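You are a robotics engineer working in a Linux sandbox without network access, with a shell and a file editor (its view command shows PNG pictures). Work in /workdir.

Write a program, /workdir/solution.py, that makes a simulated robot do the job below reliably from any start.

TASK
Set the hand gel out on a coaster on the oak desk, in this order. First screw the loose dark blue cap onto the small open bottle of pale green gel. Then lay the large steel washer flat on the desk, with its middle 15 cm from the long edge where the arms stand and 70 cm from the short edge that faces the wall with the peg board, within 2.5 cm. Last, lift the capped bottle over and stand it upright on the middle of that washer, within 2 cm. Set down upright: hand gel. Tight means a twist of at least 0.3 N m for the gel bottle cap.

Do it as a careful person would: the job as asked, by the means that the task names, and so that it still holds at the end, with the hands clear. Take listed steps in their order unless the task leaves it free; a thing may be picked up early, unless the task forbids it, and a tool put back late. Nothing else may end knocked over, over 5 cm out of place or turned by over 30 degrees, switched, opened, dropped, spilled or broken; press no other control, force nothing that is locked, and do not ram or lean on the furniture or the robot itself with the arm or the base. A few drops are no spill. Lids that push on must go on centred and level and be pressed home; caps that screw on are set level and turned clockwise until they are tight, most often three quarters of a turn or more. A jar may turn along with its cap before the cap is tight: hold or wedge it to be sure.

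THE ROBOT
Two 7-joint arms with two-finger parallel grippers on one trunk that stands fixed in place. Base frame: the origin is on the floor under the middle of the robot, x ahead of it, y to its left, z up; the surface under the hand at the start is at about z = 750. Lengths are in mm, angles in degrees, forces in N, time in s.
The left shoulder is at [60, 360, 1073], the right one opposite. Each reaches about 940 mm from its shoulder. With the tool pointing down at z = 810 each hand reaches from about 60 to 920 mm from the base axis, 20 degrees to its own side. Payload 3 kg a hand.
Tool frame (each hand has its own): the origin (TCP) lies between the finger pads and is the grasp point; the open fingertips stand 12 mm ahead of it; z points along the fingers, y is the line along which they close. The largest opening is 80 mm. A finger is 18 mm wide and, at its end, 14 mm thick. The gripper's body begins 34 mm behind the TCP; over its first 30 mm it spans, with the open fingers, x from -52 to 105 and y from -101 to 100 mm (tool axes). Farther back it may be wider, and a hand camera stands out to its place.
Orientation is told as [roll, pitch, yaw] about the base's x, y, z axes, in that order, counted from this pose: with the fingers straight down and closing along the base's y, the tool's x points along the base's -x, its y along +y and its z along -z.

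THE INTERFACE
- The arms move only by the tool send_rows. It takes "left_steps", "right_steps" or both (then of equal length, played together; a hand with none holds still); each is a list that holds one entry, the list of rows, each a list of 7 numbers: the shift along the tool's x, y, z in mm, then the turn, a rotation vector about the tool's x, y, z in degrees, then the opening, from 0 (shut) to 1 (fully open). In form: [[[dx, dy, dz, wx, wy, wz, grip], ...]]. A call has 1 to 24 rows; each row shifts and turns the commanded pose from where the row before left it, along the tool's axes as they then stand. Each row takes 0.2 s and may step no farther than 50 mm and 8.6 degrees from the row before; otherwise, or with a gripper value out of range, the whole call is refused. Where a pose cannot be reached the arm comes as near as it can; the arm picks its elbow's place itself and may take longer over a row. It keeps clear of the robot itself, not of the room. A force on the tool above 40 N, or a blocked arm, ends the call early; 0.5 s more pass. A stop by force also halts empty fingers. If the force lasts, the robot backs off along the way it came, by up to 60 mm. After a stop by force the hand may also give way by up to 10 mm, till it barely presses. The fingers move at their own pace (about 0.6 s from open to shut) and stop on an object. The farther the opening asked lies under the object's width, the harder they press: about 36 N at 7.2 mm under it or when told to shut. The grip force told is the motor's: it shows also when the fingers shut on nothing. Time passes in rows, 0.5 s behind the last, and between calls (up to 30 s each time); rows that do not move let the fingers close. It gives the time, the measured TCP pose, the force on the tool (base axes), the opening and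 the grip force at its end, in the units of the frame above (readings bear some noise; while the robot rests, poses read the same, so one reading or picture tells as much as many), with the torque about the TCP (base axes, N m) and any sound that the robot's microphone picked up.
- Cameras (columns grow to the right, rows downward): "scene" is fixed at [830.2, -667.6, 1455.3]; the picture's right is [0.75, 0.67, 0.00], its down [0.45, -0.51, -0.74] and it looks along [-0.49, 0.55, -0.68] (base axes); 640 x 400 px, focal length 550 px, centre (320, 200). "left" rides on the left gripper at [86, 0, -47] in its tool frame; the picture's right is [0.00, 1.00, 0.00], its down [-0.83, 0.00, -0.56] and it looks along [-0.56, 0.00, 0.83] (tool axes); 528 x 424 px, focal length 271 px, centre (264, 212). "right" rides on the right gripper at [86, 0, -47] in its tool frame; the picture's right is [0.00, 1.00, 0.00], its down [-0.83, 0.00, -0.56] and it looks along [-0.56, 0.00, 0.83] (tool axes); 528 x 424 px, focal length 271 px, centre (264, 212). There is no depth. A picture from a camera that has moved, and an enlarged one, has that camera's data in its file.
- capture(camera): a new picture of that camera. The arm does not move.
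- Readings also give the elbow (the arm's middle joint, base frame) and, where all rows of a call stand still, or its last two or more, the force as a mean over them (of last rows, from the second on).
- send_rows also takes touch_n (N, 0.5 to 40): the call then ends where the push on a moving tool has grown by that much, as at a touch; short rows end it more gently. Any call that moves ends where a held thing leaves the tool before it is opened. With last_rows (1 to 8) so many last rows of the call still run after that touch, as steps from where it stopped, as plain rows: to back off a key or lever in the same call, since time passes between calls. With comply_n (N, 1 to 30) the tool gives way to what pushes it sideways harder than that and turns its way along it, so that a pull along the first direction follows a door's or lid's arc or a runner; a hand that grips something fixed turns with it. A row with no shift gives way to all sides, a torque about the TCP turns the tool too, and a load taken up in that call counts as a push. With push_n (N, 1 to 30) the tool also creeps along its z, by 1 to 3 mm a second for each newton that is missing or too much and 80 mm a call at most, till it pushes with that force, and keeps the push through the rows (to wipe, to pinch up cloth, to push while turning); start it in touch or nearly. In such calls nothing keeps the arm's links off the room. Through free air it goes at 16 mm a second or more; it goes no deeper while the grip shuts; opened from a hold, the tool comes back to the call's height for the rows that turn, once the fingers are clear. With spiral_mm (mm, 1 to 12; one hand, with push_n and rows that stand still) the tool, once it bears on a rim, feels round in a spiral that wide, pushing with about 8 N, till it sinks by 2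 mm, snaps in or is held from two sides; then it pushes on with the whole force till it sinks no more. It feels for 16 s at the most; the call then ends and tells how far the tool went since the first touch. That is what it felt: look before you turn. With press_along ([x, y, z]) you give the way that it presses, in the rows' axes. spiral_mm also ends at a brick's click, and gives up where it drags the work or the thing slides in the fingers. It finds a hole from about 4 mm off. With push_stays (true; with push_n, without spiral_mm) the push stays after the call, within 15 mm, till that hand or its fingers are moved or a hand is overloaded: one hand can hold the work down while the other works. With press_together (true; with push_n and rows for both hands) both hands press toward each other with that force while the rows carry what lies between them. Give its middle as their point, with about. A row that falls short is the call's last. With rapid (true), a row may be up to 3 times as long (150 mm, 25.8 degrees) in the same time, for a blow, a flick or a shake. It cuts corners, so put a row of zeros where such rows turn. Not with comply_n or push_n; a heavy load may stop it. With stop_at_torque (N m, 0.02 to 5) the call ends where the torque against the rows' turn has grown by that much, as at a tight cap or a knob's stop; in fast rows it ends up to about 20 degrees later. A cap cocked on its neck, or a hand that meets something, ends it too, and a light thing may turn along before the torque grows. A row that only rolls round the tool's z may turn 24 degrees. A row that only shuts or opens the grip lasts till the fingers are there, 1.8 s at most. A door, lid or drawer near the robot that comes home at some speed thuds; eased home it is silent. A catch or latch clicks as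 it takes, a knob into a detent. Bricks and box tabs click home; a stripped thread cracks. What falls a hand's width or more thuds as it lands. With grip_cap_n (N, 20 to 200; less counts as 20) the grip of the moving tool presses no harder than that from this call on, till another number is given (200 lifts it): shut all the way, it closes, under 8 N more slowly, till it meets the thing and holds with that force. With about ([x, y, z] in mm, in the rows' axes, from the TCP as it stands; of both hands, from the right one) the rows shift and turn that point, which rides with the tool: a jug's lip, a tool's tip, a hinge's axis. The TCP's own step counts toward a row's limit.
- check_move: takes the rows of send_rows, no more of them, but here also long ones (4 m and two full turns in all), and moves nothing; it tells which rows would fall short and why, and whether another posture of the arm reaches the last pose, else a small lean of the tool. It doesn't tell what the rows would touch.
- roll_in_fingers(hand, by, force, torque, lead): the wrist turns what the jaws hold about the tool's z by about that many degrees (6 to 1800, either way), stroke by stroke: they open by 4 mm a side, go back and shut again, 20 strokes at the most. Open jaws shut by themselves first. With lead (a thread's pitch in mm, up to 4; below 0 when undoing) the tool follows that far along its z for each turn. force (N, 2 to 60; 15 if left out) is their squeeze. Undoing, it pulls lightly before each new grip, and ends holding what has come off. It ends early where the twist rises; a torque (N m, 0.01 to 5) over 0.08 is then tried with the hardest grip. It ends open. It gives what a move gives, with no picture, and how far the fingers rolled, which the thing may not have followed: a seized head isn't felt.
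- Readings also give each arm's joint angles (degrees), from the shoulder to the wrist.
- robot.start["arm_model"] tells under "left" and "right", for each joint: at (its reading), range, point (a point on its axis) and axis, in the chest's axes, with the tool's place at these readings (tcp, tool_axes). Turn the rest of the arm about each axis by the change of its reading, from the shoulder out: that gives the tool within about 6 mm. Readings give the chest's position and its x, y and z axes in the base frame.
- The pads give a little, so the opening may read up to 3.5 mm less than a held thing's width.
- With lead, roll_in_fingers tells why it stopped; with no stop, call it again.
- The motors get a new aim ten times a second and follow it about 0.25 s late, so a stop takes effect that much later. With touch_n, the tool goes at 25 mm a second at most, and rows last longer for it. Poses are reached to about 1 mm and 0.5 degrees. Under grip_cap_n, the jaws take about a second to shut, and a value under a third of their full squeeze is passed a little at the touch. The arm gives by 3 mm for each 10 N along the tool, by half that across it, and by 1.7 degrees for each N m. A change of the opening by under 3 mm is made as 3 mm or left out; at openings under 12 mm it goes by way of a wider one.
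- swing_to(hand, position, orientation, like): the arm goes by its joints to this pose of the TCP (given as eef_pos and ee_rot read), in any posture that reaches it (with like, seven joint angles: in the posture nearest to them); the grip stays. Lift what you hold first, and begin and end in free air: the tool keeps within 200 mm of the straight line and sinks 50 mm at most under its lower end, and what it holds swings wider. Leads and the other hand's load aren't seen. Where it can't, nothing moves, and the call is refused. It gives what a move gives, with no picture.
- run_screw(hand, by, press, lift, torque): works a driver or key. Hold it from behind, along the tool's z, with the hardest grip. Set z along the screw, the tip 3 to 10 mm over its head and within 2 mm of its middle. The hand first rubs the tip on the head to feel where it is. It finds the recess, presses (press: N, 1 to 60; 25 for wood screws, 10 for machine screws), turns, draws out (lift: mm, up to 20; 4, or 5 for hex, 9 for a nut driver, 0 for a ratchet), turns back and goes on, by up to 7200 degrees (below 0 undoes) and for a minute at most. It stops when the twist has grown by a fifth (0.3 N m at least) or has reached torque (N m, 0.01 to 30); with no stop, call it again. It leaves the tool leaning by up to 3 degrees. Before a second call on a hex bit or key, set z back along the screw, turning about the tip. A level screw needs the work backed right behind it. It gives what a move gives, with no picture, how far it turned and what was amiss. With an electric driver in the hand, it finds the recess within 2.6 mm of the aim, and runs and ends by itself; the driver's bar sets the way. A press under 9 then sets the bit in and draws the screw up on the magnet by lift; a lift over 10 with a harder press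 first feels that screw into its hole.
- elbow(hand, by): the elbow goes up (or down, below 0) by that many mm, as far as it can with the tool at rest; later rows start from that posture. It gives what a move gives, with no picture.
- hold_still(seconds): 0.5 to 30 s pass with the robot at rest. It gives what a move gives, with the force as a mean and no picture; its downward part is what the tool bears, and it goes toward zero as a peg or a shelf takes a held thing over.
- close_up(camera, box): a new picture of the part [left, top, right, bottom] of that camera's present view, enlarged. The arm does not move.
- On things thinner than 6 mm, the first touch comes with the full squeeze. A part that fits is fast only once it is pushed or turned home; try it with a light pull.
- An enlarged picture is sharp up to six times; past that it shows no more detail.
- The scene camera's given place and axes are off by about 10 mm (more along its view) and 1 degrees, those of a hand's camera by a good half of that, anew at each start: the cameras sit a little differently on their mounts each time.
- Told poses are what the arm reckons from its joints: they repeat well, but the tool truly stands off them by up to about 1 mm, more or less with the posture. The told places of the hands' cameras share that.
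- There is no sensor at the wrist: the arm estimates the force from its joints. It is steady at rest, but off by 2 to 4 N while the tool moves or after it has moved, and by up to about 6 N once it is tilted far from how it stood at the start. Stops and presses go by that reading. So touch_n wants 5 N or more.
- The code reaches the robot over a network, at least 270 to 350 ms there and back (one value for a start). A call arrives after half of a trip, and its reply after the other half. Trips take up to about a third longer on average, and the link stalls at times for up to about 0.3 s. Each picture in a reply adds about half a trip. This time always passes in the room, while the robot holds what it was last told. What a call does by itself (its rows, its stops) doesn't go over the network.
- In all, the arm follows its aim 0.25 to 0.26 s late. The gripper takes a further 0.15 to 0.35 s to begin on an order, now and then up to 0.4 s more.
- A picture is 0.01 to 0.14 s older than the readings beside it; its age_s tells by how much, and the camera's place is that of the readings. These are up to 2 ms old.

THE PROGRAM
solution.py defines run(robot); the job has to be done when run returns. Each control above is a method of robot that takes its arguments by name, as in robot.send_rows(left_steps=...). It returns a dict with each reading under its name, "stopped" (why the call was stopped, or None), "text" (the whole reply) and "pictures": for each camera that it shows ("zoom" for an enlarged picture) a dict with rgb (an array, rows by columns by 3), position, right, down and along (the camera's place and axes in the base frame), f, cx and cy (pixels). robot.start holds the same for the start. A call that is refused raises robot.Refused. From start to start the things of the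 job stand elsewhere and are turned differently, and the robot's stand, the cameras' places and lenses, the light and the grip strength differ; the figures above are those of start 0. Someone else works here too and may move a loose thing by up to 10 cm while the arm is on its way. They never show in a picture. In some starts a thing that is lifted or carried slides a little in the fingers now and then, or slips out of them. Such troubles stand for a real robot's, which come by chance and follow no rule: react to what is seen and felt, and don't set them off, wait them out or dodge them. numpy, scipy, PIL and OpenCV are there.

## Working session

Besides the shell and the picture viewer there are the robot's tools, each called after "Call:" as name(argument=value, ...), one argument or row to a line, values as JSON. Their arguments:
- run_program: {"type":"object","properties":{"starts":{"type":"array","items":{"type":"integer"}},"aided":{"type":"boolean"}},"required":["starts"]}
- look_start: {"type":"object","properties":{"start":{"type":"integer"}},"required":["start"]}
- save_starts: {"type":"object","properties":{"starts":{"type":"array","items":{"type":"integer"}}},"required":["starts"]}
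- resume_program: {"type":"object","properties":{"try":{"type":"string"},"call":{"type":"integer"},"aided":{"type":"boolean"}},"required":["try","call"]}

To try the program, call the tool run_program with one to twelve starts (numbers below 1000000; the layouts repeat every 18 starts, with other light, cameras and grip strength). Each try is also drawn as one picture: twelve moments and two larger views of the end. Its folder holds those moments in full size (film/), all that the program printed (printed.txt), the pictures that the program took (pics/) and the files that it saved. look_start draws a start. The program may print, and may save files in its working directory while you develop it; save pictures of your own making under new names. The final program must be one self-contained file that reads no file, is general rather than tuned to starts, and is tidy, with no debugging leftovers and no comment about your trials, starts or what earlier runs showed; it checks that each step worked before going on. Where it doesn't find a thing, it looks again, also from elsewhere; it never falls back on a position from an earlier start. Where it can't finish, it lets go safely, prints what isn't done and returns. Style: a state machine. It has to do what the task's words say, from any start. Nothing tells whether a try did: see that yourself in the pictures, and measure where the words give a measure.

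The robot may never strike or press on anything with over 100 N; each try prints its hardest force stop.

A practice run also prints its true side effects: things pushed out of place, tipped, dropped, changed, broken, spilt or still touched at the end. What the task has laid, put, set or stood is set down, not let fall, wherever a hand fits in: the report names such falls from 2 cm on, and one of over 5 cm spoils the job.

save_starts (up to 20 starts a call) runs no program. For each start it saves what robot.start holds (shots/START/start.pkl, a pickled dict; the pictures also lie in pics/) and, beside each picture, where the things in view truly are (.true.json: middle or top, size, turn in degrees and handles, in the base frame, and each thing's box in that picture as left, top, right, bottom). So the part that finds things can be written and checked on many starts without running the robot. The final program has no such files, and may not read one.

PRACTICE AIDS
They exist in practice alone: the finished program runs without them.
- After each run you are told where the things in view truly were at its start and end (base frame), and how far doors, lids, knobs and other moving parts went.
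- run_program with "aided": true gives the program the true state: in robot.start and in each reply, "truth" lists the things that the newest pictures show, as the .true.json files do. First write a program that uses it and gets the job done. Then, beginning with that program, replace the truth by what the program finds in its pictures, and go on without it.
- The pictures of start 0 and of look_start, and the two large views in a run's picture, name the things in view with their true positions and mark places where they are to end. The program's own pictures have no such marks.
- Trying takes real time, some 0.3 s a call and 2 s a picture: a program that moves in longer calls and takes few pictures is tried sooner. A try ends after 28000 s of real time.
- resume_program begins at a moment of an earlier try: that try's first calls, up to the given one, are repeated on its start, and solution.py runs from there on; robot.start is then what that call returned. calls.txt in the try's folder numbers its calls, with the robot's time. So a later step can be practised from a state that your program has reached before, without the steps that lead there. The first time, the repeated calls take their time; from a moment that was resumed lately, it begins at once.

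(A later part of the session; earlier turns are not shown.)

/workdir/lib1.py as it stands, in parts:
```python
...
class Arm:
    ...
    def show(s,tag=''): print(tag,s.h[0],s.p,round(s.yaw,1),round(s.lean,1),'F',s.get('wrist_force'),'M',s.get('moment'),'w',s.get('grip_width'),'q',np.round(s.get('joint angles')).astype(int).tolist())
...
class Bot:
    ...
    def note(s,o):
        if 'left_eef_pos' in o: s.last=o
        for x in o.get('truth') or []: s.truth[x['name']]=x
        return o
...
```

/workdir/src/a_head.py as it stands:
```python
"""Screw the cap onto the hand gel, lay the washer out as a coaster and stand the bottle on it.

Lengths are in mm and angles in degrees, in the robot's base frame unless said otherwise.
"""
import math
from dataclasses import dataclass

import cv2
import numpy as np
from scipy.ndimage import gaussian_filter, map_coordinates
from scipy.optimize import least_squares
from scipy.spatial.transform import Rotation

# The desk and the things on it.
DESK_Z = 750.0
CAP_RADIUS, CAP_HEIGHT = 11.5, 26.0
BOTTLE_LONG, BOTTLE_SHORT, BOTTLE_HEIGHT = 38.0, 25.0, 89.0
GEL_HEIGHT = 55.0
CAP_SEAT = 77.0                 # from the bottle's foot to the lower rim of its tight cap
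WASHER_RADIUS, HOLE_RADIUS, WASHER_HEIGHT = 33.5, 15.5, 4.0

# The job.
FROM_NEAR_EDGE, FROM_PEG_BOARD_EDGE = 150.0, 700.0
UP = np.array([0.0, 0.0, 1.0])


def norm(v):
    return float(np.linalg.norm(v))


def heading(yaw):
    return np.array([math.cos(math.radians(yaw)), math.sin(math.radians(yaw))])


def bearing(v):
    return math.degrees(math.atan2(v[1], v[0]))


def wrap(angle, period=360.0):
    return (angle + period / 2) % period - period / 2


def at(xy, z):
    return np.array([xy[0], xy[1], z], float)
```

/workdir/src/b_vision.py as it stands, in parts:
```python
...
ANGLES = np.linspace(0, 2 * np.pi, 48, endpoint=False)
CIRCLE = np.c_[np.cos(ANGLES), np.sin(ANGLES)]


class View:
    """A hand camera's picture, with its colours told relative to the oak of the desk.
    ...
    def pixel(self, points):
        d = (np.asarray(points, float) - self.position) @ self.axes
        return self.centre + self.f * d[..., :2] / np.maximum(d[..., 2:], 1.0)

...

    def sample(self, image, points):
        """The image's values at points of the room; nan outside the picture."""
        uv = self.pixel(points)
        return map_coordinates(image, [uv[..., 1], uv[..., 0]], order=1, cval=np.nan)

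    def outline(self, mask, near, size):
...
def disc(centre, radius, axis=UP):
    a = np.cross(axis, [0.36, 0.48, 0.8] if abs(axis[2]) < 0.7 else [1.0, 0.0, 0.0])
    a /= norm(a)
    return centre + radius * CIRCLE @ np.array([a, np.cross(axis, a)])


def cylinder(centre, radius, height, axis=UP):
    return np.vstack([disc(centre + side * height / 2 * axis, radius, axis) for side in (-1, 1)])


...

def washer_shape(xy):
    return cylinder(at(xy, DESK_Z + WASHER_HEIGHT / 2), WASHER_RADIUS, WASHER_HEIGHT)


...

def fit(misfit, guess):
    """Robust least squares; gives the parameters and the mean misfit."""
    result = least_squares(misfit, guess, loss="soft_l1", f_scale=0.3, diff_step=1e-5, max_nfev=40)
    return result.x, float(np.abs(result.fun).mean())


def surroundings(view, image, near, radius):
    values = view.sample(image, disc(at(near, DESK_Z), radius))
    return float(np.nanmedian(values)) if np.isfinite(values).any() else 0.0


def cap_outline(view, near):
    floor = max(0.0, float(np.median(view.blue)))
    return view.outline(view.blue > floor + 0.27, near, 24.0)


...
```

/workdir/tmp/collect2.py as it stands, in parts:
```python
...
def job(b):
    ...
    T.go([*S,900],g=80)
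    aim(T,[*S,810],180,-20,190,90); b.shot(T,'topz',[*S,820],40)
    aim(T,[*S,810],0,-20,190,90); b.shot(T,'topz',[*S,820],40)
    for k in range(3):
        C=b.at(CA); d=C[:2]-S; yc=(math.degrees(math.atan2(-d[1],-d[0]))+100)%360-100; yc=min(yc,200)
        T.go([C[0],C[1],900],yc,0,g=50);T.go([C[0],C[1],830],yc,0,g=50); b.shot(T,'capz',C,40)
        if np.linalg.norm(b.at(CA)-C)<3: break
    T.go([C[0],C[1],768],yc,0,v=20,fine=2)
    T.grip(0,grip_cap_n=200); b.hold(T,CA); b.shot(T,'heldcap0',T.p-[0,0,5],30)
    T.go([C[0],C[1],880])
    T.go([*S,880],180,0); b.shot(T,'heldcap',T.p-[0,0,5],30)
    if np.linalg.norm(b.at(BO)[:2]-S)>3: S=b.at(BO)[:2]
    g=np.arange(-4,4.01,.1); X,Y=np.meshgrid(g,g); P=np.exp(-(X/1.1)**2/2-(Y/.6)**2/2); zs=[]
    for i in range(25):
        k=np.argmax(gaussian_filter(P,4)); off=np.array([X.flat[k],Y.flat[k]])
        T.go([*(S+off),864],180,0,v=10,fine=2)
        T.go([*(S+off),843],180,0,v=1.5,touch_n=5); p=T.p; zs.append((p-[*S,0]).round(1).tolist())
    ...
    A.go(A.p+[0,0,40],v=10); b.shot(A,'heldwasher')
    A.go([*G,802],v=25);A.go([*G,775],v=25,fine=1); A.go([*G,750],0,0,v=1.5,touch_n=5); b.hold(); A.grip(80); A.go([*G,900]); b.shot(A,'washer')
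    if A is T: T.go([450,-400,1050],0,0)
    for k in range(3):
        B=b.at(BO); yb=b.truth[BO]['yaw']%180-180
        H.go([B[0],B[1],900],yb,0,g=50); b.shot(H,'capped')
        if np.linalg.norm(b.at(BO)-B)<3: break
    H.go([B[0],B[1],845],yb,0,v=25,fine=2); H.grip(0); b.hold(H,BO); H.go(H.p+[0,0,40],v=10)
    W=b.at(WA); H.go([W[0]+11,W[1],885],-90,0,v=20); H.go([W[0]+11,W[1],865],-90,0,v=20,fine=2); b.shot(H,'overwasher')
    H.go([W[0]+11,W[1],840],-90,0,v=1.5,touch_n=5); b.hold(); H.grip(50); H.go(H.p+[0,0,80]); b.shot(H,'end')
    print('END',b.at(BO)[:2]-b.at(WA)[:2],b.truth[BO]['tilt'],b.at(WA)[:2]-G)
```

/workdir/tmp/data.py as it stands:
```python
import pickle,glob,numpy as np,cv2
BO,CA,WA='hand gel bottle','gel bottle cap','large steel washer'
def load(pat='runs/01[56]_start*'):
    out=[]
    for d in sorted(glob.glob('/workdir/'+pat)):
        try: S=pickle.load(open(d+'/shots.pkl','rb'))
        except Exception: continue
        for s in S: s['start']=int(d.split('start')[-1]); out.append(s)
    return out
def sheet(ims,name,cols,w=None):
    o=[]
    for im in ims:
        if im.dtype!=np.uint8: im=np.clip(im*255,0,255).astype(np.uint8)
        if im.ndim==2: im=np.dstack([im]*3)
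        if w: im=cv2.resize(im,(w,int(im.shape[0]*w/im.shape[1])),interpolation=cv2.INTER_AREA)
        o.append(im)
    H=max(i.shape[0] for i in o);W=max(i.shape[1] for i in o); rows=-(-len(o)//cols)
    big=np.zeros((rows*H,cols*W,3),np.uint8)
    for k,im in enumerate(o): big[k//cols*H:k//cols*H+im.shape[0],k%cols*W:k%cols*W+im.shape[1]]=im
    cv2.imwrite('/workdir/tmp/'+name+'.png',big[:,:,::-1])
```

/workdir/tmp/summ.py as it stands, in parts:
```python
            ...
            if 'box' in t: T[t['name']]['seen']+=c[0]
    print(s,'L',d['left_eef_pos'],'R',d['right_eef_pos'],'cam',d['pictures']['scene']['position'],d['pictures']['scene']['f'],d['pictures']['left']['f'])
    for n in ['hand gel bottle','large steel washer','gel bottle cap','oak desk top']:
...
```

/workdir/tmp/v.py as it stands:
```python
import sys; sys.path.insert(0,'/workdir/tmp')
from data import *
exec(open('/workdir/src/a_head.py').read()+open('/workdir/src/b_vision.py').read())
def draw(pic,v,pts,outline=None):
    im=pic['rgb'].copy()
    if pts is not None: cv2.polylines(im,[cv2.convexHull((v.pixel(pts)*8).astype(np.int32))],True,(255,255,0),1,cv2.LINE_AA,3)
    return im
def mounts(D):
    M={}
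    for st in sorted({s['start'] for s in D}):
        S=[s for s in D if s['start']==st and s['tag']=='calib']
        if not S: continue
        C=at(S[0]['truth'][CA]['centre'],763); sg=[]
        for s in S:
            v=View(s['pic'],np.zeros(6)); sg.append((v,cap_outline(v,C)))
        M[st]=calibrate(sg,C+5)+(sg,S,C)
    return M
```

View /workdir/tmp/m.png

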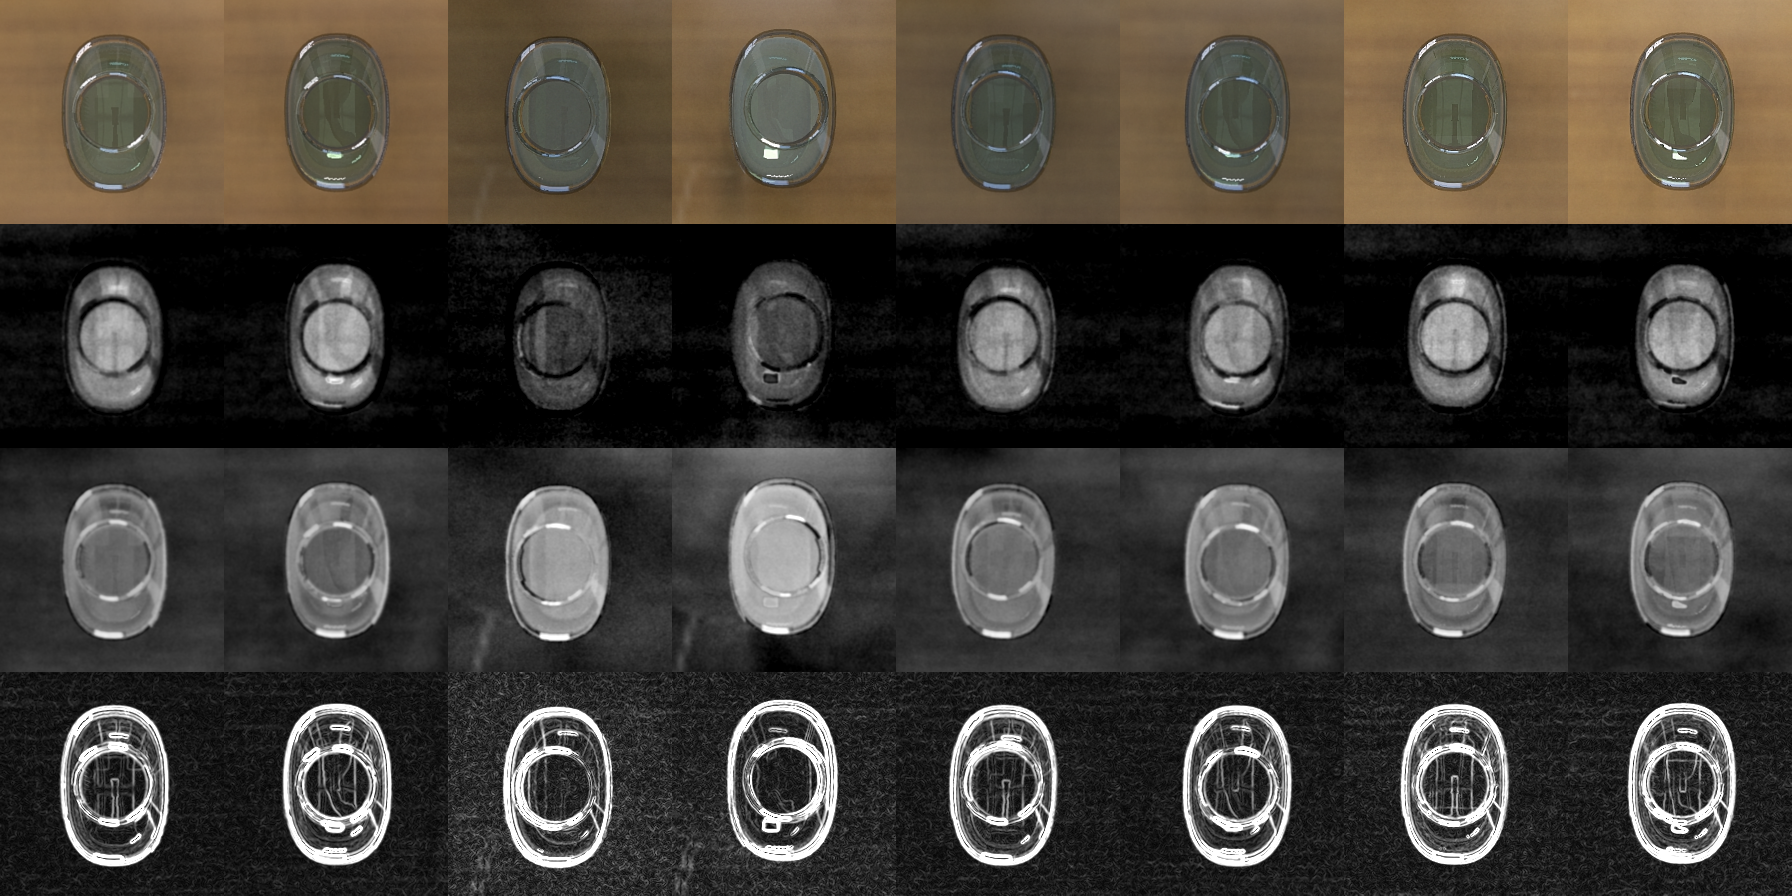

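```bash
cd /workdir; python3 - <<'E'
s=open('src/b_vision.py').read()
a=s.index('def washer_shape'); b=s.index('def fit(')
s=s[:a]+s[b:]
a=s.index('def surroundings'); b=s.index('def cap_outline')
s=s[:a]+s[b:]
s+='''

class Plan:
    """A view laid flat on the plane at height z, indexed by x and y; nan where nothing is seen."""

    def __init__(self, view, low, high, z, step):
        self.low, self.step = np.array(low, float), step
        x, y = np.meshgrid(*(np.arange(a, b, step) for a, b in zip(low, high)), indexing="ij")
        self.xy = np.dstack([x, y])
        points = np.dstack([x, y, np.full(x.shape, z)])
        local = (points - view.position) @ view.axes
        hidden = local[..., 1] > FINGER_LINE * local[..., 2]
        self.blue, self.green, self.light = (np.where(hidden, np.nan, view.sample(image, points))
                                             for image in (view.blue, view.green, view.light))
        self.seen = np.isfinite(self.blue)

    def mean(self, image, inner, outer):
        """Mean over a ring round each cell."""
        n = math.ceil(outer / self.step)
        r = np.hypot(*np.mgrid[-n:n + 1, -n:n + 1]) * self.step
        ring = ((r >= inner) & (r <= outer)).astype(float)
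        total, count = (cv2.filter2D(a, -1, ring, borderType=cv2.BORDER_CONSTANT)
                        for a in (np.nan_to_num(image).astype(float), self.seen.astype(float)))
        return np.where(count > 0.7 * ring.sum(), total / np.maximum(count, 1), np.nan)

    def peaks(self, score, least, apart=40.0):
        """The places where a score is highest, best first."""
        score, found = np.nan_to_num(score, nan=-np.inf), []
        while len(found) < 4 and score.max() > least:
            cell = np.unravel_index(score.argmax(), score.shape)
            found.append((self.xy[cell], float(score[cell])))
            score[np.linalg.norm(self.xy - self.xy[cell], axis=2) < apart] = -np.inf
        return found

    def edges(self):
        """Edge directions as complex numbers of twice their angle, near length 1 where they are clear."""
        slopes = [weight * (dx + 1j * dy) for image, weight in ((self.blue, 2), (self.green, 2), (self.light, 1))
                  for dx, dy in [np.gradient(image)]]
        energy = sum(np.abs(s) ** 2 for s in slopes)
        grain = np.nanmedian(energy) if np.isfinite(energy).any() else 1.0
        return np.nan_to_num(sum(s ** 2 for s in slopes) / (energy + 12 * grain + 1e-4))

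    def trace(self, curves, yaws):
        """Where closed curves (complex points) best follow the edges: (xy, yaw, quality from 0 to 1)."""
        field = self.edges()
        points = np.concatenate(curves)
        normals = np.concatenate([1j * (np.roll(c, -1) - np.roll(c, 1)) for c in curves])
        normals /= np.abs(normals)
        blurred = gaussian_filter(field, 1.0)
        n = math.ceil(np.abs(points).max() / self.step)
        padded, (rows, columns) = np.pad(blurred, n), field.shape
        best = (-1.0, (0, 0), 0.0)
        for yaw in yaws:
            turn, score = np.exp(1j * math.radians(yaw)), np.zeros(field.shape)
            for point, normal in zip(points * turn / self.step, normals * turn):
                i, j = n + round(point.real), n + round(point.imag)
                score += (padded[i:i + rows, j:j + columns] * np.conj(normal ** 2)).real
            best = max(best, (score.max(), np.unravel_index(score.argmax(), score.shape), yaw))

        def misfit(p):
            turn = np.exp(1j * math.radians(3 * p[2]))
            cells = complex(p[0], p[1]) + points * turn / self.step
            along = map_coordinates(blurred, [cells.real, cells.imag], order=1)
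            return -float((along * np.conj((normals * turn) ** 2)).real.mean())

        guess = np.r_[best[1], best[2] / 3]
        result = minimize(misfit, guess, method="Nelder-Mead",
                          options={"initial_simplex": guess + np.vstack([np.zeros(3), np.eye(3)]), "xatol": 0.05})
        return self.low + result.x[:2] * self.step, 3 * result.x[2], -result.fun


def plan_round(view, near, half, z, step):
    return Plan(view, np.array(near[:2]) - half, np.array(near[:2]) + half, z, step)


def spot_caps(view):
    """Small dark blue things that stand alone."""
    plan = Plan(view, *WORK_AREA, DESK_Z + CAP_HEIGHT * 0.6, 2.0)
    score = plan.mean(plan.blue, 0, 9) - 1.5 * plan.mean(np.abs(plan.blue), 28, 42)
    return plan.peaks(np.where(plan.mean(plan.light, 0, 9) < -0.1, score, 0), 0.33)


def spot_bottles(view):
    """Small pale green things that stand alone."""
    plan = Plan(view, *WORK_AREA, DESK_Z + GEL_HEIGHT * 0.8, 2.0)
    tint = np.clip(plan.green, 0, 0.25) + 0.3 * np.clip(plan.blue, 0, 0.4)
    score = plan.mean(tint, 0, 13) - 1.5 * plan.mean(tint, 40, 54)
    return plan.peaks(np.where(plan.mean(plan.green, 0, 13) > 0.04, score, 0), 0.05)


def trace_washer(plan):
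    """(xy, quality) of the ring in a plan."""
    circle = np.exp(1j * ANGLES)
    xy, _, quality = plan.trace([WASHER_RADIUS * circle, HOLE_RADIUS * circle[::2]], [0.0])
    return xy, quality


def spot_washers(view):
    xy, quality = trace_washer(Plan(view, *WORK_AREA, DESK_Z + WASHER_HEIGHT, 1.5))
    return [(xy, quality)] if quality > 0.4 else []


def trace_bottle(view, near, foot=DESK_Z):
    """(xy, yaw of the long axis, quality) of the bottle's oval, seen from straight above."""
    oval = np.sign(CIRCLE) * np.abs(CIRCLE) ** 0.86 @ [BOTTLE_LONG / 2, 1j * BOTTLE_SHORT / 2]
    plan = plan_round(view, near, 45.0, foot + SHOULDER_HEIGHT, 0.4)
    return plan.trace([oval], np.arange(0, 180, 10))


def desk_edge(view, outward, through):
    """The desk's edge that faces about that way and lies near a point: (point, outward normal) or None."""
    best = (0.0, None, None)
    along, across = np.arange(-110, 111, 4.0), np.arange(-170, 170, 1.0)
    tint = view.blue - 1.5 * view.green
    for yaw in outward + np.arange(-12, 12.1, 0.5):
        xy = through + across[:, None, None] * heading(yaw) + along[:, None] * heading(yaw + 90)
        points = np.dstack([xy, np.full(xy.shape[:2], DESK_Z)])
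        local = (points - view.position) @ view.axes
        strip = np.where(local[..., 1] > FINGER_LINE * local[..., 2], np.nan, view.sample(tint, points))
        rows = np.isfinite(strip).mean(1) > 0.6
        profile = np.full(len(across), np.nan)
        profile[rows] = np.nanmedian(strip[rows], axis=1)
        near, far = (np.convolve(profile, np.repeat([1, -1], n) / n, "same") for n in (4, 25))
        inside = np.convolve(profile, np.repeat([0, 1], 25) / 25, "same")
        score = np.nan_to_num(np.where(inside < 0.2, np.minimum(near, 1.3 * far), 0))
        score[:25] = score[-25:] = 0
        if score.max() > best[0]:
            best = (score.max(), through + (across[score.argmax()] - 0.5) * heading(yaw), heading(yaw))
    return best[1:] if best[0] > 0.1 else None
'''
s=s.replace('''CIRCLE = np.c_[np.cos(ANGLES), np.sin(ANGLES)]
''','''CIRCLE = np.c_[np.cos(ANGLES), np.sin(ANGLES)]
FINGER_LINE = 0.24              # slope under a hand camera's axis from which the fingers may show
WORK_AREA = ((240.0, -620.0), (980.0, 460.0))
''')
open('src/b_vision.py','w').write(s)
h=open('src/a_head.py').read().replace('import least_squares','import least_squares, minimize').replace('GEL_HEIGHT = 55.0','GEL_HEIGHT, SHOULDER_HEIGHT = 55.0, 64.0')
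open('src/a_head.py','w').write(h)
E
cd tmp; cat > v3.py <<'E'
from v import *
import time
D=load('runs/01[56]*'); M=mounts(D); t=time.time()
for st in sorted({s['start'] for s in D}):
    m=M[st][0] if st in M else np.zeros(6); out=[]
    for s in D:
        if s['start']!=st: continue
        B=s['truth'].get(BO)
        if s['tag'] in('topz','top','captopz'):
            v=View(s['pic'],m); xy,y,q=trace_bottle(v,np.array(B['centre'])+4); out.append(f"{s['tag']}{(xy-B['centre'][:2]).round(1)} {wrap(y-B['yaw'],180):.0f} {q:.2f}")
        if s['tag']=='washer':
            v=View(s['pic'],m if s['hand']=='right' else np.zeros(6)); W=np.array(s['truth'][WA]['centre']); xy,q=trace_washer(plan_round(v,W,70,754,.7)); out.append(f"W{(xy-W[:2]).round()} {q:.2f}")
    print(st,*out)
print(time.time()-t)
for st in sorted({s['start'] for s in D}):
    m=M[st][0] if st in M else np.zeros(6); out=[]; G=np.array([s for s in D if s['start']==st][-1]['truth']['oak desk top']['top'][:2])+[15,50]
    T=[s for s in D if s['start']==st and s['tag']=='top'][0]['truth']
    for s in D:
        if s['start']!=st or s['tag'] not in('survey','corner'): continue
        v=View(s['pic'],m if s['hand']=='right' else np.zeros(6))
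        if s['tag']=='survey':
            out.append('|')
            for f,k in((spot_caps,CA),(spot_bottles,BO),(spot_washers,WA)): out.append(f.__name__[5].upper()+','.join(f"{norm(xy-T[k]['centre'][:2]):.0f}:{q:.2f}" for xy,q in f(v)))
        e=desk_edge(v,180,np.array([370,v.position[1]-(60 if s['tag']=='corner' else 0)])); out.append('n-' if e is None else f"n{e[0][0]-G[0]+150:.0f}/{wrap(bearing(e[1])-180):.1f}")
        if s['tag']=='corner': e=desk_edge(v,90,np.array([G[0]-20,900])); out.append('l-' if e is None else f"l{e[0][1]-G[1]-700:.0f}/{wrap(bearing(e[1])-90):.1f}")
    print(st,*out)
print(time.time()-t)
E
python3 v3.py
```

```text
0 top[1.8 2.4] 3 0.69
1 top[-4.1  0.1] -0 0.40 W[-3. -2.] 0.82 W[-6. -1.] 0.53 W[-5. -2.] 0.81
2 top[-1.6  6.6] 3 0.70 W[ 2. -3.] 0.91 W[ 2. -2.] 0.74 W[ 2. -2.] 0.89
3 top[-5.3 -5.3] 9 0.58
4 top[ 5.2 -3.4] -2 0.69
5 top[0.9 3.6] 2 0.71
6 top[0.6 0.2] 2 0.68 topz[-0.2  1.1] -4 0.78 topz[ 0.8 -1. ] -3 0.76 topz[0.1 1.1] 2 0.77 captopz[-0.  -0.1] 2 0.72 W[-4.  1.] 0.82 W[-7.  3.] 0.44 W[-2.  1.] 0.73
7 top[-0.1 -0.3] -5 0.60 topz[0.1 0.7] -0 0.68 topz[1.2 0.3] 2 0.70 topz[0.  0.5] 2 0.72 captopz[0.2 1.6] -0 0.70 W[ 2. -4.] 0.68 W[ 1. -1.] 0.34
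8 top[0.3 0.1] 2 0.75 topz[0.4 0. ] 1 0.80 topz[-0.4 -0.3] 2 0.74 topz[0.2 0.6] 1 0.75 captopz[-1.1 -0.1] 0 0.73 W[-6. -5.] 0.88 W[-5. -3.] 0.75 W[-6. -4.] 0.86
9 top[0.6 0.4] -1 0.61 topz[0.1 0.3] 4 0.61 topz[1.9 0.3] 1 0.58 topz[0.6 0.5] -1 0.61 captopz[-0.2  0.9] -1 0.59 W[-1.  0.] 0.80 W[-2.  0.] 0.65 W[-1.  0.] 0.77
10 top[-0.4 -0.9] -3 0.67 topz[-0.7 -0.3] 0 0.77 topz[0.9 0.6] -2 0.76 topz[-0.4 -0. ] 4 0.77 captopz[0.8 0.3] 4 0.75 W[-0.  1.] 0.91 W[-1.  1.] 0.75 W[-1. -0.] 0.88
11 top[-0.2 -0.3] 4 0.72 topz[-0.3 -0.1] -3 0.78 topz[ 1.  -0.4] -1 0.71 topz[-0.3 -0.7] 2 0.73 captopz[-0.6 -1. ] 1 0.72 W[-1.  1.] 0.66 W[-1.  3.] 0.36 W[-3.  1.] 0.62
12 top[ 0.  -0.2] 9 0.59 topz[-0.2  0.6] 2 0.69 topz[ 0.3 -0.6] -1 0.71 topz[ 0.5 -0.1] -1 0.71
13 top[-0.3  0.2] -7 0.64 topz[-0.4 -0. ] -3 0.66 topz[ 0.8 -0.5] 2 0.62 topz[0.4 0.3] -1 0.65 captopz[0.9 0.9] 3 0.61 W[3. 5.] 0.88 W[2. 4.] 0.72 W[2. 5.] 0.87
6.3960301876068115
0 | C6:0.67 B4:0.17 W n2/10.0 | C4:0.56 B W n- | C B W n8/0.0 n10/0.5 l-
1 | C10:0.77 B526:0.11 W n-4/1.0 | C0:0.53 B W n- | C B W n-2/-6.5 n-0/0.5 l-
2 | C9:0.74 B10:0.26,389:0.09 W n-8/3.0 | C6:0.60 B4:0.18 W n- | C B W n0/0.0 n2/-3.5 l-
3 | C B7:0.17 W n-12/4.5 | C12:0.62 B4:0.23 W n-8/0.5 | C B W n-8/0.0 n-7/-0.5 l-
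4 | C6:0.88 B14:0.19,478:0.11 W n4/5.5 | C6:0.60 B7:0.15 W7:0.83 n- | C B W n2/0.0 n3/-1.0 l-
5 | C13:0.80 B1:0.15,194:0.11 W n-4/0.0 | C3:0.86 B6:0.12 W n0/-0.5 | C B W n-4/0.5 n0/0.5 l-
6 | C4:0.84 B8:0.19,370:0.11 W n-1/-1.0 | C4:0.56 B1:0.20 W6:0.82 n- | C4:0.80 B675:0.17 W4:0.83 n4/-1.0 n2/-2.5 l-3/-0.5
7 | C2:0.82 B8:0.11,571:0.10 W n-2/1.5 | C3:0.56 B2:0.15 W2:0.81 n- | C10:0.74 B11:0.16 W4:0.71 n6/0.0 n3/0.5 l-1/12.0
8 | C4:0.74 B4:0.20 W n-2/6.5 | C4:0.59 B3:0.25 W5:0.66 n- | C B682:0.10,736:0.09 W11:0.80 n-8/-2.0 n-6/0.0 l-
9 | C4:0.86 B0:0.17,300:0.10 W n-2/0.0 | C3:0.62 B11:0.17 W n- | C13:0.87 B729:0.08 W n-10/0.0 n-7/-2.0 l-
10 | C4:0.77 B3:0.19,304:0.10 W n-2/0.0 | C0:0.56 B5:0.22 W n- | C16:0.82 B733:0.18 W n- n2/0.5 l4/8.5
11 | C6:0.98 B9:0.20,459:0.11 W n-1/0.5 | C2:0.97 B7:0.19 W1:0.78 n- | C14:0.91 B16:0.25 W7:0.75 n- n-0/-0.5 l6/7.0
12 | C4:0.91 B2:0.15,207:0.11 W3:0.61 n-3/1.0 | C3:0.59 B35:0.17 W1:0.80 n- | C14:0.88 B W4:0.84 n-4/0.0 n-1/-1.0 l-
13 | C4:0.72 B4:0.19,187:0.10 W n-0/0.0 | C3:0.58 B40:0.13 W n- | C7:0.80 B870:0.17 W n4/0.5 n5/-5.5 l4/-1.0
42.450706481933594<string>:196: RuntimeWarning: invalid value encountered in divide
```

```bash
cd /workdir/tmp; cat > v4.py <<'E'
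from v import *
D=load('runs/01[56]*'); M=mounts(D)
S=[s for s in D if s['tag']=='topz']
PL=[(plan_round(View(s['pic'],M[s['start']][0]),np.array(s['truth'][BO]['centre']),24,814,.4),s['truth'][BO]) for s in S]
for a,b,e in [(19,12.5,.86),(19.5,13,.86),(19.5,13,.78),(19.7,13.2,.82),(20,13.3,.82),(19.7,13.2,.9),(19.3,12.8,.82)]:
    ov=np.sign(CIRCLE)*np.abs(CIRCLE)**e@[a,1j*b]; r=[]
    for p,B in PL:
        xy,y,q=p.trace([ov],[B['yaw']-10,B['yaw'],B['yaw']+10]); r.append([*(xy-B['centre'][:2]),wrap(y-B['yaw'],180),q])
    r=np.array(r); print(a,b,e,r.mean(0).round(2),r.std(0).round(2))
ims=[]
for s in D:
    if s['tag']=='corner' and s['start'] in (0,3,7,8,9,12):
        v=View(s['pic'],np.zeros(6)); ims+=[s['pic']['rgb'],np.clip((v.blue-1.5*v.green+.3)/1,0,1)]
sheet(ims,'m',4,w=420)
E
python3 v4.py
```

```text
19 12.5 0.86 [0.32 0.17 0.29 0.65] [0.56 0.55 2.17 0.07]
19.5 13 0.86 [-0.09  0.03  0.28  0.7 ] [0.49 0.57 1.6  0.06]
19.5 13 0.78 [-0.08  0.05 -0.25  0.69] [0.51 0.54 1.06 0.06]
19.7 13.2 0.82 [-0.07  0.05 -0.03  0.69] [0.51 0.54 1.1  0.06]
20 13.3 0.82 [-0.05  0.05 -0.22  0.64] [0.49 0.52 1.08 0.06]
19.7 13.2 0.9 [-0.11  0.04 -0.15  0.7 ] [0.5  0.55 1.12 0.06]
19.3 12.8 0.82 [-0.04  0.01  0.63  0.69] [0.48 0.59 1.67 0.06]
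```

View /workdir/tmp/m.png

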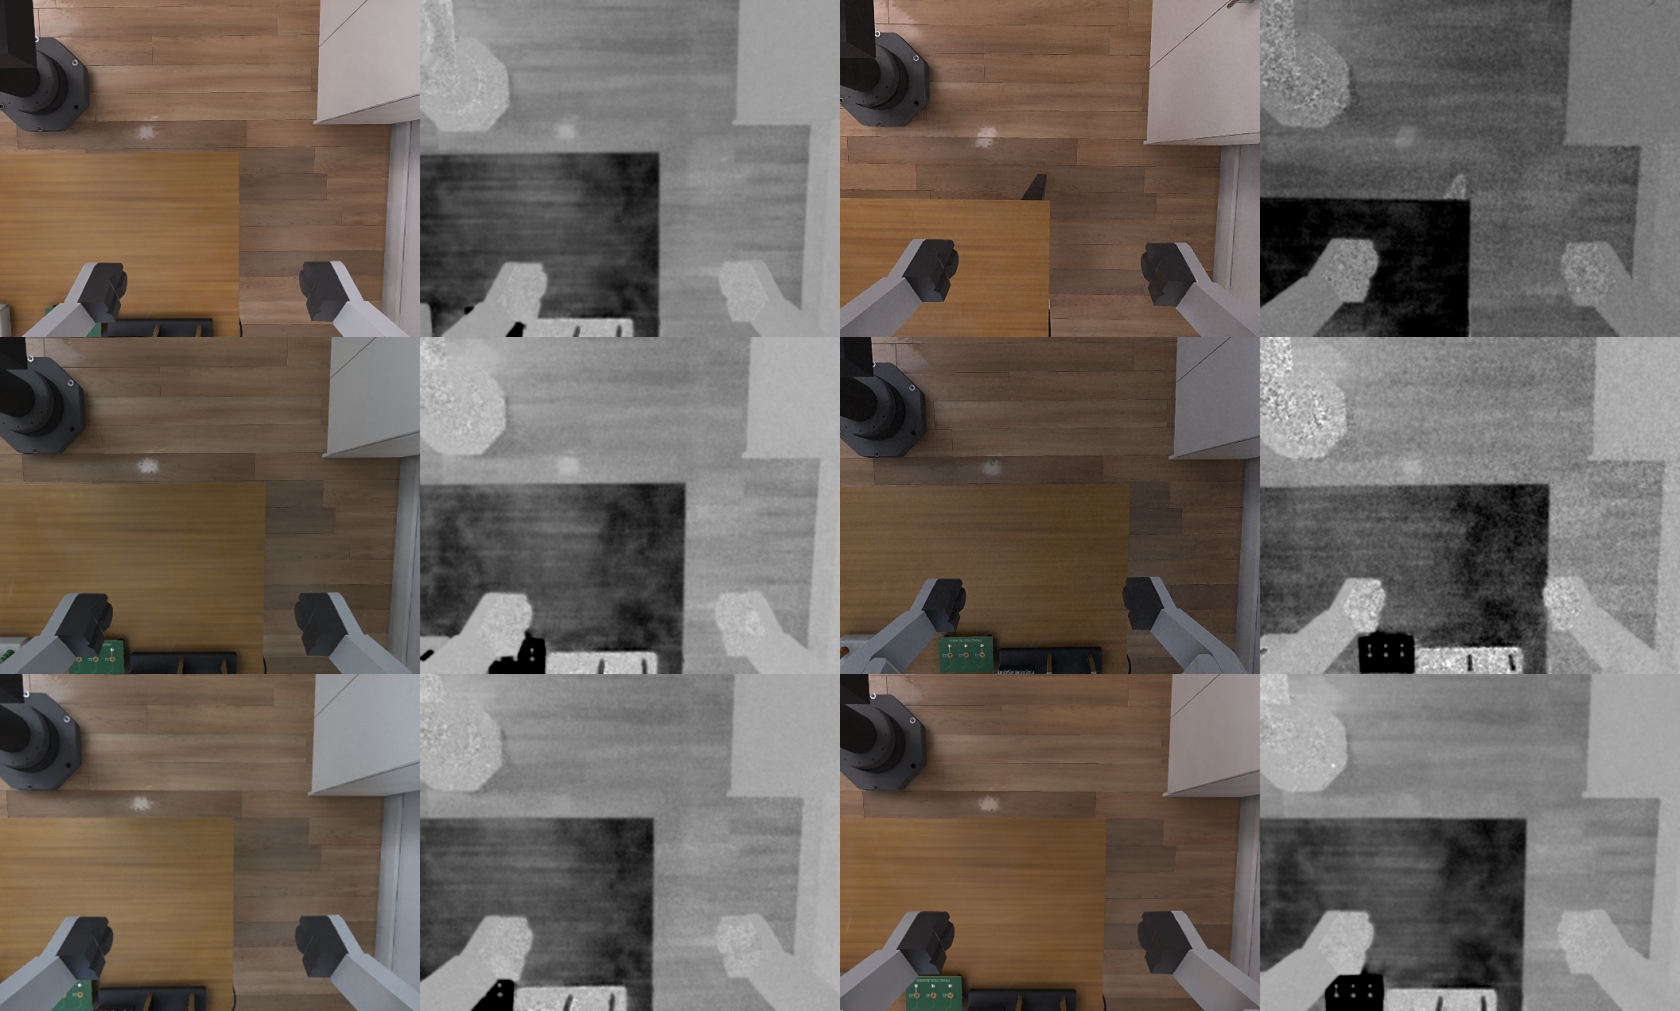

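```bash
cd /workdir; python3 - <<'E'
s=open('src/b_vision.py').read()
s=s[:s.index('def trace_bottle')]
s=s.replace('''    score = plan.mean(tint, 0, 13) - 1.5 * plan.mean(tint, 40, 54)''','''    score = plan.mean(tint, 0, 13) - 2.2 * plan.mean(tint, 40, 54)''')
s=s.replace('''        return np.nan_to_num(sum(s ** 2 for s in slopes) / (energy + 12 * grain + 1e-4))''','''        return np.nan_to_num(sum(s ** 2 for s in slopes)) / (np.nan_to_num(energy) + 12 * grain + 1e-4)''')
s=s.replace('''        local = (points - view.position) @ view.axes
        hidden = local[..., 1] > FINGER_LINE * local[..., 2]
        self.blue, self.green, self.light = (np.where(hidden, np.nan, view.sample(image, points))
                                             for image in (view.blue, view.green, view.light))
''','''        self.blue, self.green, self.light = (view.sample(image, points) for image in (view.blue, view.green, view.light))
''')
s=s.replace('''    def sample(self, image, points):
        """The image's values at points of the room; nan outside the picture."""
        uv = self.pixel(points)
        return map_coordinates(image, [uv[..., 1], uv[..., 0]], order=1, cval=np.nan)
''','''    def sample(self, image, points, lowest=FINGER_LINE):
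        """The image's values at points of the room; nan outside the picture and where the fingers may show."""
        uv = self.pixel(points)
        values = map_coordinates(image, [uv[..., 1], uv[..., 0]], order=1, cval=np.nan)
        return np.where(uv[..., 1] > self.centre[1] + lowest * self.f, np.nan, values)
''')
s+='''def oval(long, short):
    return np.sign(CIRCLE) * np.abs(CIRCLE) ** 0.85 @ [long / 2, 1j * short / 2]


def trace_bottle(view, near, foot=DESK_Z):
    """(xy, yaw of the long axis, quality) of the bottle's outline, seen from straight above."""
    plan = plan_round(view, near, 45.0, foot + SHOULDER_HEIGHT, 0.4)
    return plan.trace([oval(BOTTLE_LONG + 1.4, BOTTLE_SHORT + 1.4)], np.arange(0, 180, 10))


def bottle_shift(view, xy, yaw):
    """How far the open bottle seems to stand from a place, seen at a slant; inf if it is not about."""
    plan = plan_round(view, xy, 60.0, DESK_Z + GEL_HEIGHT, 1.0)
    ring = oval(BOTTLE_LONG, BOTTLE_SHORT) * np.exp(1j * math.radians(yaw))
    ring = xy + np.c_[ring.real, ring.imag]
    body = np.array([[view.point(view.pixel(at(p, DESK_Z + z)), DESK_Z + GEL_HEIGHT)[:2] for p in ring]
                     for z in (6.0, GEL_HEIGHT)]).reshape(-1, 2)
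    shape = np.zeros(plan.blue.shape, np.float32)
    cv2.fillConvexPoly(shape, cv2.convexHull(np.round((body - plan.low)[:, ::-1]).astype(np.int32)), 1.0)
    rim = cv2.dilate(shape, np.ones((17, 17))) - shape
    tint = np.nan_to_num(np.clip((plan.green + 0.5 * plan.blue) / 0.15, 0, 1)).astype(np.float32)
    score = cv2.filter2D(tint, -1, shape / shape.sum() - rim / rim.sum(), borderType=cv2.BORDER_CONSTANT)
    cell = np.unravel_index(score.argmax(), score.shape)
    return norm(plan.xy[cell] - xy) if score.max() > 0.3 else math.inf


def cap_overhang(view, tcp, tool):
    """How far the lower rim of the held cap lies ahead of the TCP; None if no cap shows."""
    depths = np.arange(4.0, 36.0, 0.25)
    across = np.radians(np.arange(-30, 31, 5))
    rim = CAP_RADIUS * np.c_[np.cos(across), np.sin(across), np.zeros(len(across))]
    points = tcp + (rim + depths[:, None, None] * UP) @ tool.T
    blue = np.median(np.nan_to_num(view.sample(view.blue, points, lowest=math.inf)), axis=1)
    fall = np.convolve(np.minimum(blue, 1.0), np.repeat([-1, 1], 8) / 8, "valid")
    return float(depths[fall.argmax() + 8]) if fall.max() > 0.2 else None


def fit_cap(sightings, guess):
    """(centre, axis, mean misfit) of the cap from its outlines in several views; the axis has no sign."""
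    def axis(start, p):
        return Rotation.from_rotvec(p[3:6], degrees=True).apply(start)

    def misfit(p, start):
        shape = cylinder(p[:3], CAP_RADIUS, CAP_HEIGHT, axis(start, p))
        return np.concatenate([view.misfit(outline, shape) for view, outline in sightings] + [p[3:6] / 100])

    fits = []
    for start in [UP] + [at(heading(yaw), 0.0) for yaw in range(0, 180, 30)]:
        result = least_squares(misfit, np.r_[guess, 0, 0, 0], args=(start,), loss="soft_l1", f_scale=0.3,
                               x_scale=[1, 1, 1, 5, 5, 5], max_nfev=30)
        fits.append((result.x[:3], axis(start, result.x), float(np.abs(result.fun).mean())))
    return min(fits, key=lambda f: f[2])


def shows_mouth(view, centre, axis):
    """Whether the end of the cap that faces the camera is its open one, which is dark inside."""
    axis = axis * np.sign(axis @ (view.position - centre))
    inner, rim = (np.nanmedian([view.sample(view.light, disc(centre + CAP_HEIGHT / 2 * axis, r, axis), math.inf)
                                for r in radii]) for radii in ((2.0, 4.0, 6.0), (9.7, 10.2, 10.7)))
    return inner < rim - 0.55


def edge_points(view, outward):
    """Points where the oak gives way to the floor, going in that direction."""
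    along, across = np.arange(-240, 240, 4.0), np.arange(-230, 230, 1.0)
    xy = view.position[:2] + across[:, None] * heading(outward) + along[:, None, None] * heading(outward + 90)
    tint = view.sample(view.blue - 1.5 * np.minimum(view.green, 0.15), np.dstack([xy, np.full(xy.shape[:2], DESK_Z)]))
    oak = np.nanpercentile(tint, 10)
    points = []
    for profile, line in zip(*(a.reshape(-1, 6, *a.shape[1:]).mean(1) for a in (tint, xy))):
        sharp, broad = (np.convolve(profile, np.repeat([1, -1], n) / n, "valid")[20 - n:][:len(profile) - 39]
                        for n in (4, 20))
        inside = np.convolve(profile, np.repeat([0, 1], 20) / 20, "valid")
        step = np.nan_to_num(np.where(inside < oak + 0.28, np.minimum(sharp, broad), 0))
        if step.max() > 0.13:
            points.append(line[step.argmax() + 20] - 0.5 * heading(outward))
    return points


def straight_edge(points, outwards):
    """(outward normal, distance from the origin, number of points on it) of the line through most points."""
    points = np.reshape(points, (-1, 2))
    best = (heading(outwards[0]), 0.0, 0)
    for normal in map(heading, outwards):
        d = points @ normal
        near = np.abs(d[:, None] - d) < 2.5
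        if len(d) and near.sum(1).max() > best[2]:
            on_line = near[near.sum(1).argmax()]
            best = (normal, float(d[on_line].mean()), int(on_line.sum()))
    return best
'''
a=s.index('def fit('); b=s.index('def cap_outline'); s=s[:a]+s[b:]
open('src/b_vision.py','w').write(s)
E
cd tmp; cat > v5.py <<'E'
from v import *
import time,warnings
D=load('runs/01[56]*'); M=mounts(D); t=time.time()
for st in sorted({s['start'] for s in D}):
    m=M[st][0] if st in M else np.zeros(6); out=[]; G=np.array([s for s in D if s['start']==st][-1]['truth']['oak desk top']['top'][:2])+[15,50]
    N=[];L=[]
    for s in D:
        if s['start']!=st: continue
        v=View(s['pic'],m if s['hand']=='right' else np.zeros(6)); T=s['truth']
        if s['tag'] in('survey','corner') and (s['hand']=='right'): N+=edge_points(v,180)
        if s['tag']=='corner': L+=edge_points(v,90)
        if s['tag']=='bottle': B=T[BO]; out.append('sh%.0f/%.0f'%(bottle_shift(v,np.array(B['centre'][:2]),B['yaw']),bottle_shift(v,np.array(B['centre'][:2])+[14,14],B['yaw'])))
        if s['tag'] in('heldcap','heldcap0','engaged','overwasher','turned'): out.append(f"{s['tag'][:2]}{cap_overhang(v,s['p'],s['R'])-(s['p'][2]-T[CA]['foot_top_z'][0]):.1f}")
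        if s['tag']=='heldcap' and st<6 and s['p'][2]>800: B=T[BO]; out.append('SH%.0f'%bottle_shift(v,np.array(B['centre'][:2]),B['yaw']))
    n=straight_edge(N,np.arange(165,195,.1)); l=straight_edge(L,[90])
    print(st,f"near {wrap(bearing(n[0])-180):.1f} {n[1]-n[0]@[G[0]-150,-100]:.1f} {n[2]}/{len(N)} left {l[1]-G[1]-700:.1f} {l[2]}/{len(L)}",*out)
print(time.time()-t)
S=load('runs/021*'); m=M[6][0]
for k in range(0,16,4):
    C,a=S[k]['cap']; V=[View(s['pic'],m) for s in S[k:k+4]]; O=[cap_outline(v,C) for v in V]
    for j in (1,2,3):
        t=time.time(); c,ax,e=fit_cap([(V[0],O[0]),(V[j],O[j])],C+[3,3,20]); print(S[k]['tag'],(c-C).round(1),'%.1f'%math.degrees(math.acos(min(1,abs(ax@a)))),'%.2f'%e,shows_mouth(V[j],c,ax),a@(V[j].position-C)<0,'%.1fs'%(time.time()-t))
import pickle
print([ (np.round(s['left_eef_pos']).tolist(),np.round(s['right_eef_pos']).tolist()) for i in range(0,18,3) for s in [pickle.load(open(f'../shots/{i}/start.pkl','rb'))]])
E
python3 v5.py
```

```text
0 near -0.3 -2.9 18/22 left 3.6 5/5 sh6/20 he-4.0 he-4.0 SH3
1 near 0.2 4.4 19/22 left -1.1 5/5 sh1/12 he-1.1 he-0.8 SH3 tu1.0 ov2.9
2 near -0.1 5.5 12/16 left -1.6 3/3 sh6/29 he-0.7 he-0.2 SH6 tu0.3
3 near -0.2 10.1 26/28 left 1.2 2/3 sh6/14 he7.9 he7.0 SH3 tu3.4
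4 near -0.3 -5.6 21/25 left -3.8 5/5 sh7/6 he-3.0 he-3.2 SH12
5 near -0.5 0.5 29/33 left 1.1 3/3 sh4/21 he3.2 he3.2 SH4
6 near -0.6 -0.5 24/27 left -2.0 7/7 sh4/19 he-0.9 he-0.4 en-0.4 tu-1.5 ov8.6
7 near -0.3 -0.8 21/22 left -10.4 5/5 sh3/16 he-0.4 he-0.5 en-0.8 tu0.0
8 near -0.4 0.1 24/26 left -7.3 6/6 sh3/20 he-0.3 he-0.5 en-0.2 tu1.8
9 near -0.0 0.3 19/21 left -2.1 5/5 sh2/16 he0.1 he-0.2 en0.4 tu-1.5 ov4.9
10 near 0.1 0.8 22/24 left 0.2 8/8 sh3/14 he-0.1 he-0.1 en-0.6 tu6.6 ov-3.1
11 near -0.1 -1.1 22/24 left 3.1 6/6 sh1/18 he-0.6 he-0.2 en-0.1 tu-0.1 ov-3.9
12 near -0.2 0.7 21/23 left -1.9 5/5 sh4/14 he-2.0
13 near -0.2 -0.5 21/24 left 5.1 7/7 sh1/18 he-0.2 he0.6 en0.4 tu0.5
4.529645681381226
lying [ 0.8  0.6 -1. ] 0.3 0.36 True True 0.3s
lying [ 0.3  1.2 -1.3] 1.2 0.31 False False 0.3s
lying [ 0.6  0.6 -0.3] 0.8 0.25 False False 0.3s
upside [ 0.5 -0.1  0. ] 3.7 0.30 True True 0.3s
upside [ 0.1  0.8 -1.2] 3.5 0.26 True True 0.3s
upside [ 0.   0.7 -0.8] 4.0 0.36 True True 0.3s
lying [ 0.4 -0.2 -0.2] 4.7 0.33 False False 0.3s
lying [ 0.8  0.2 -1.8] 4.6 0.16 False False 0.3s
lying [ 0.3 -0.1 -0.4] 4.5 0.26 True True 0.3s
upright [ 0.6  0.6 -0.2] 3.7 0.32 False False 0.3s
upright [ 0.4  1.  -0.9] 4.0 0.20 False False 0.3s
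upright [ 0.3  0.8 -0.9] 3.6 0.41 False False 0.3s
[([483.0, 45.0, 1018.0], [519.0, -401.0, 1059.0]), ([640.0, 225.0, 1073.0], [465.0, -273.0, 1085.0]), ([544.0, 208.0, 1116.0], [477.0, -216.0, 1076.0]), ([658.0, 164.0, 1101.0], [560.0, -280.0, 1060.0]), ([632.0, 190.0, 1121.0], [433.0, -341.0, 1048.0]), ([627.0, 121.0, 1048.0], [572.0, -369.0, 1098.0])]
```

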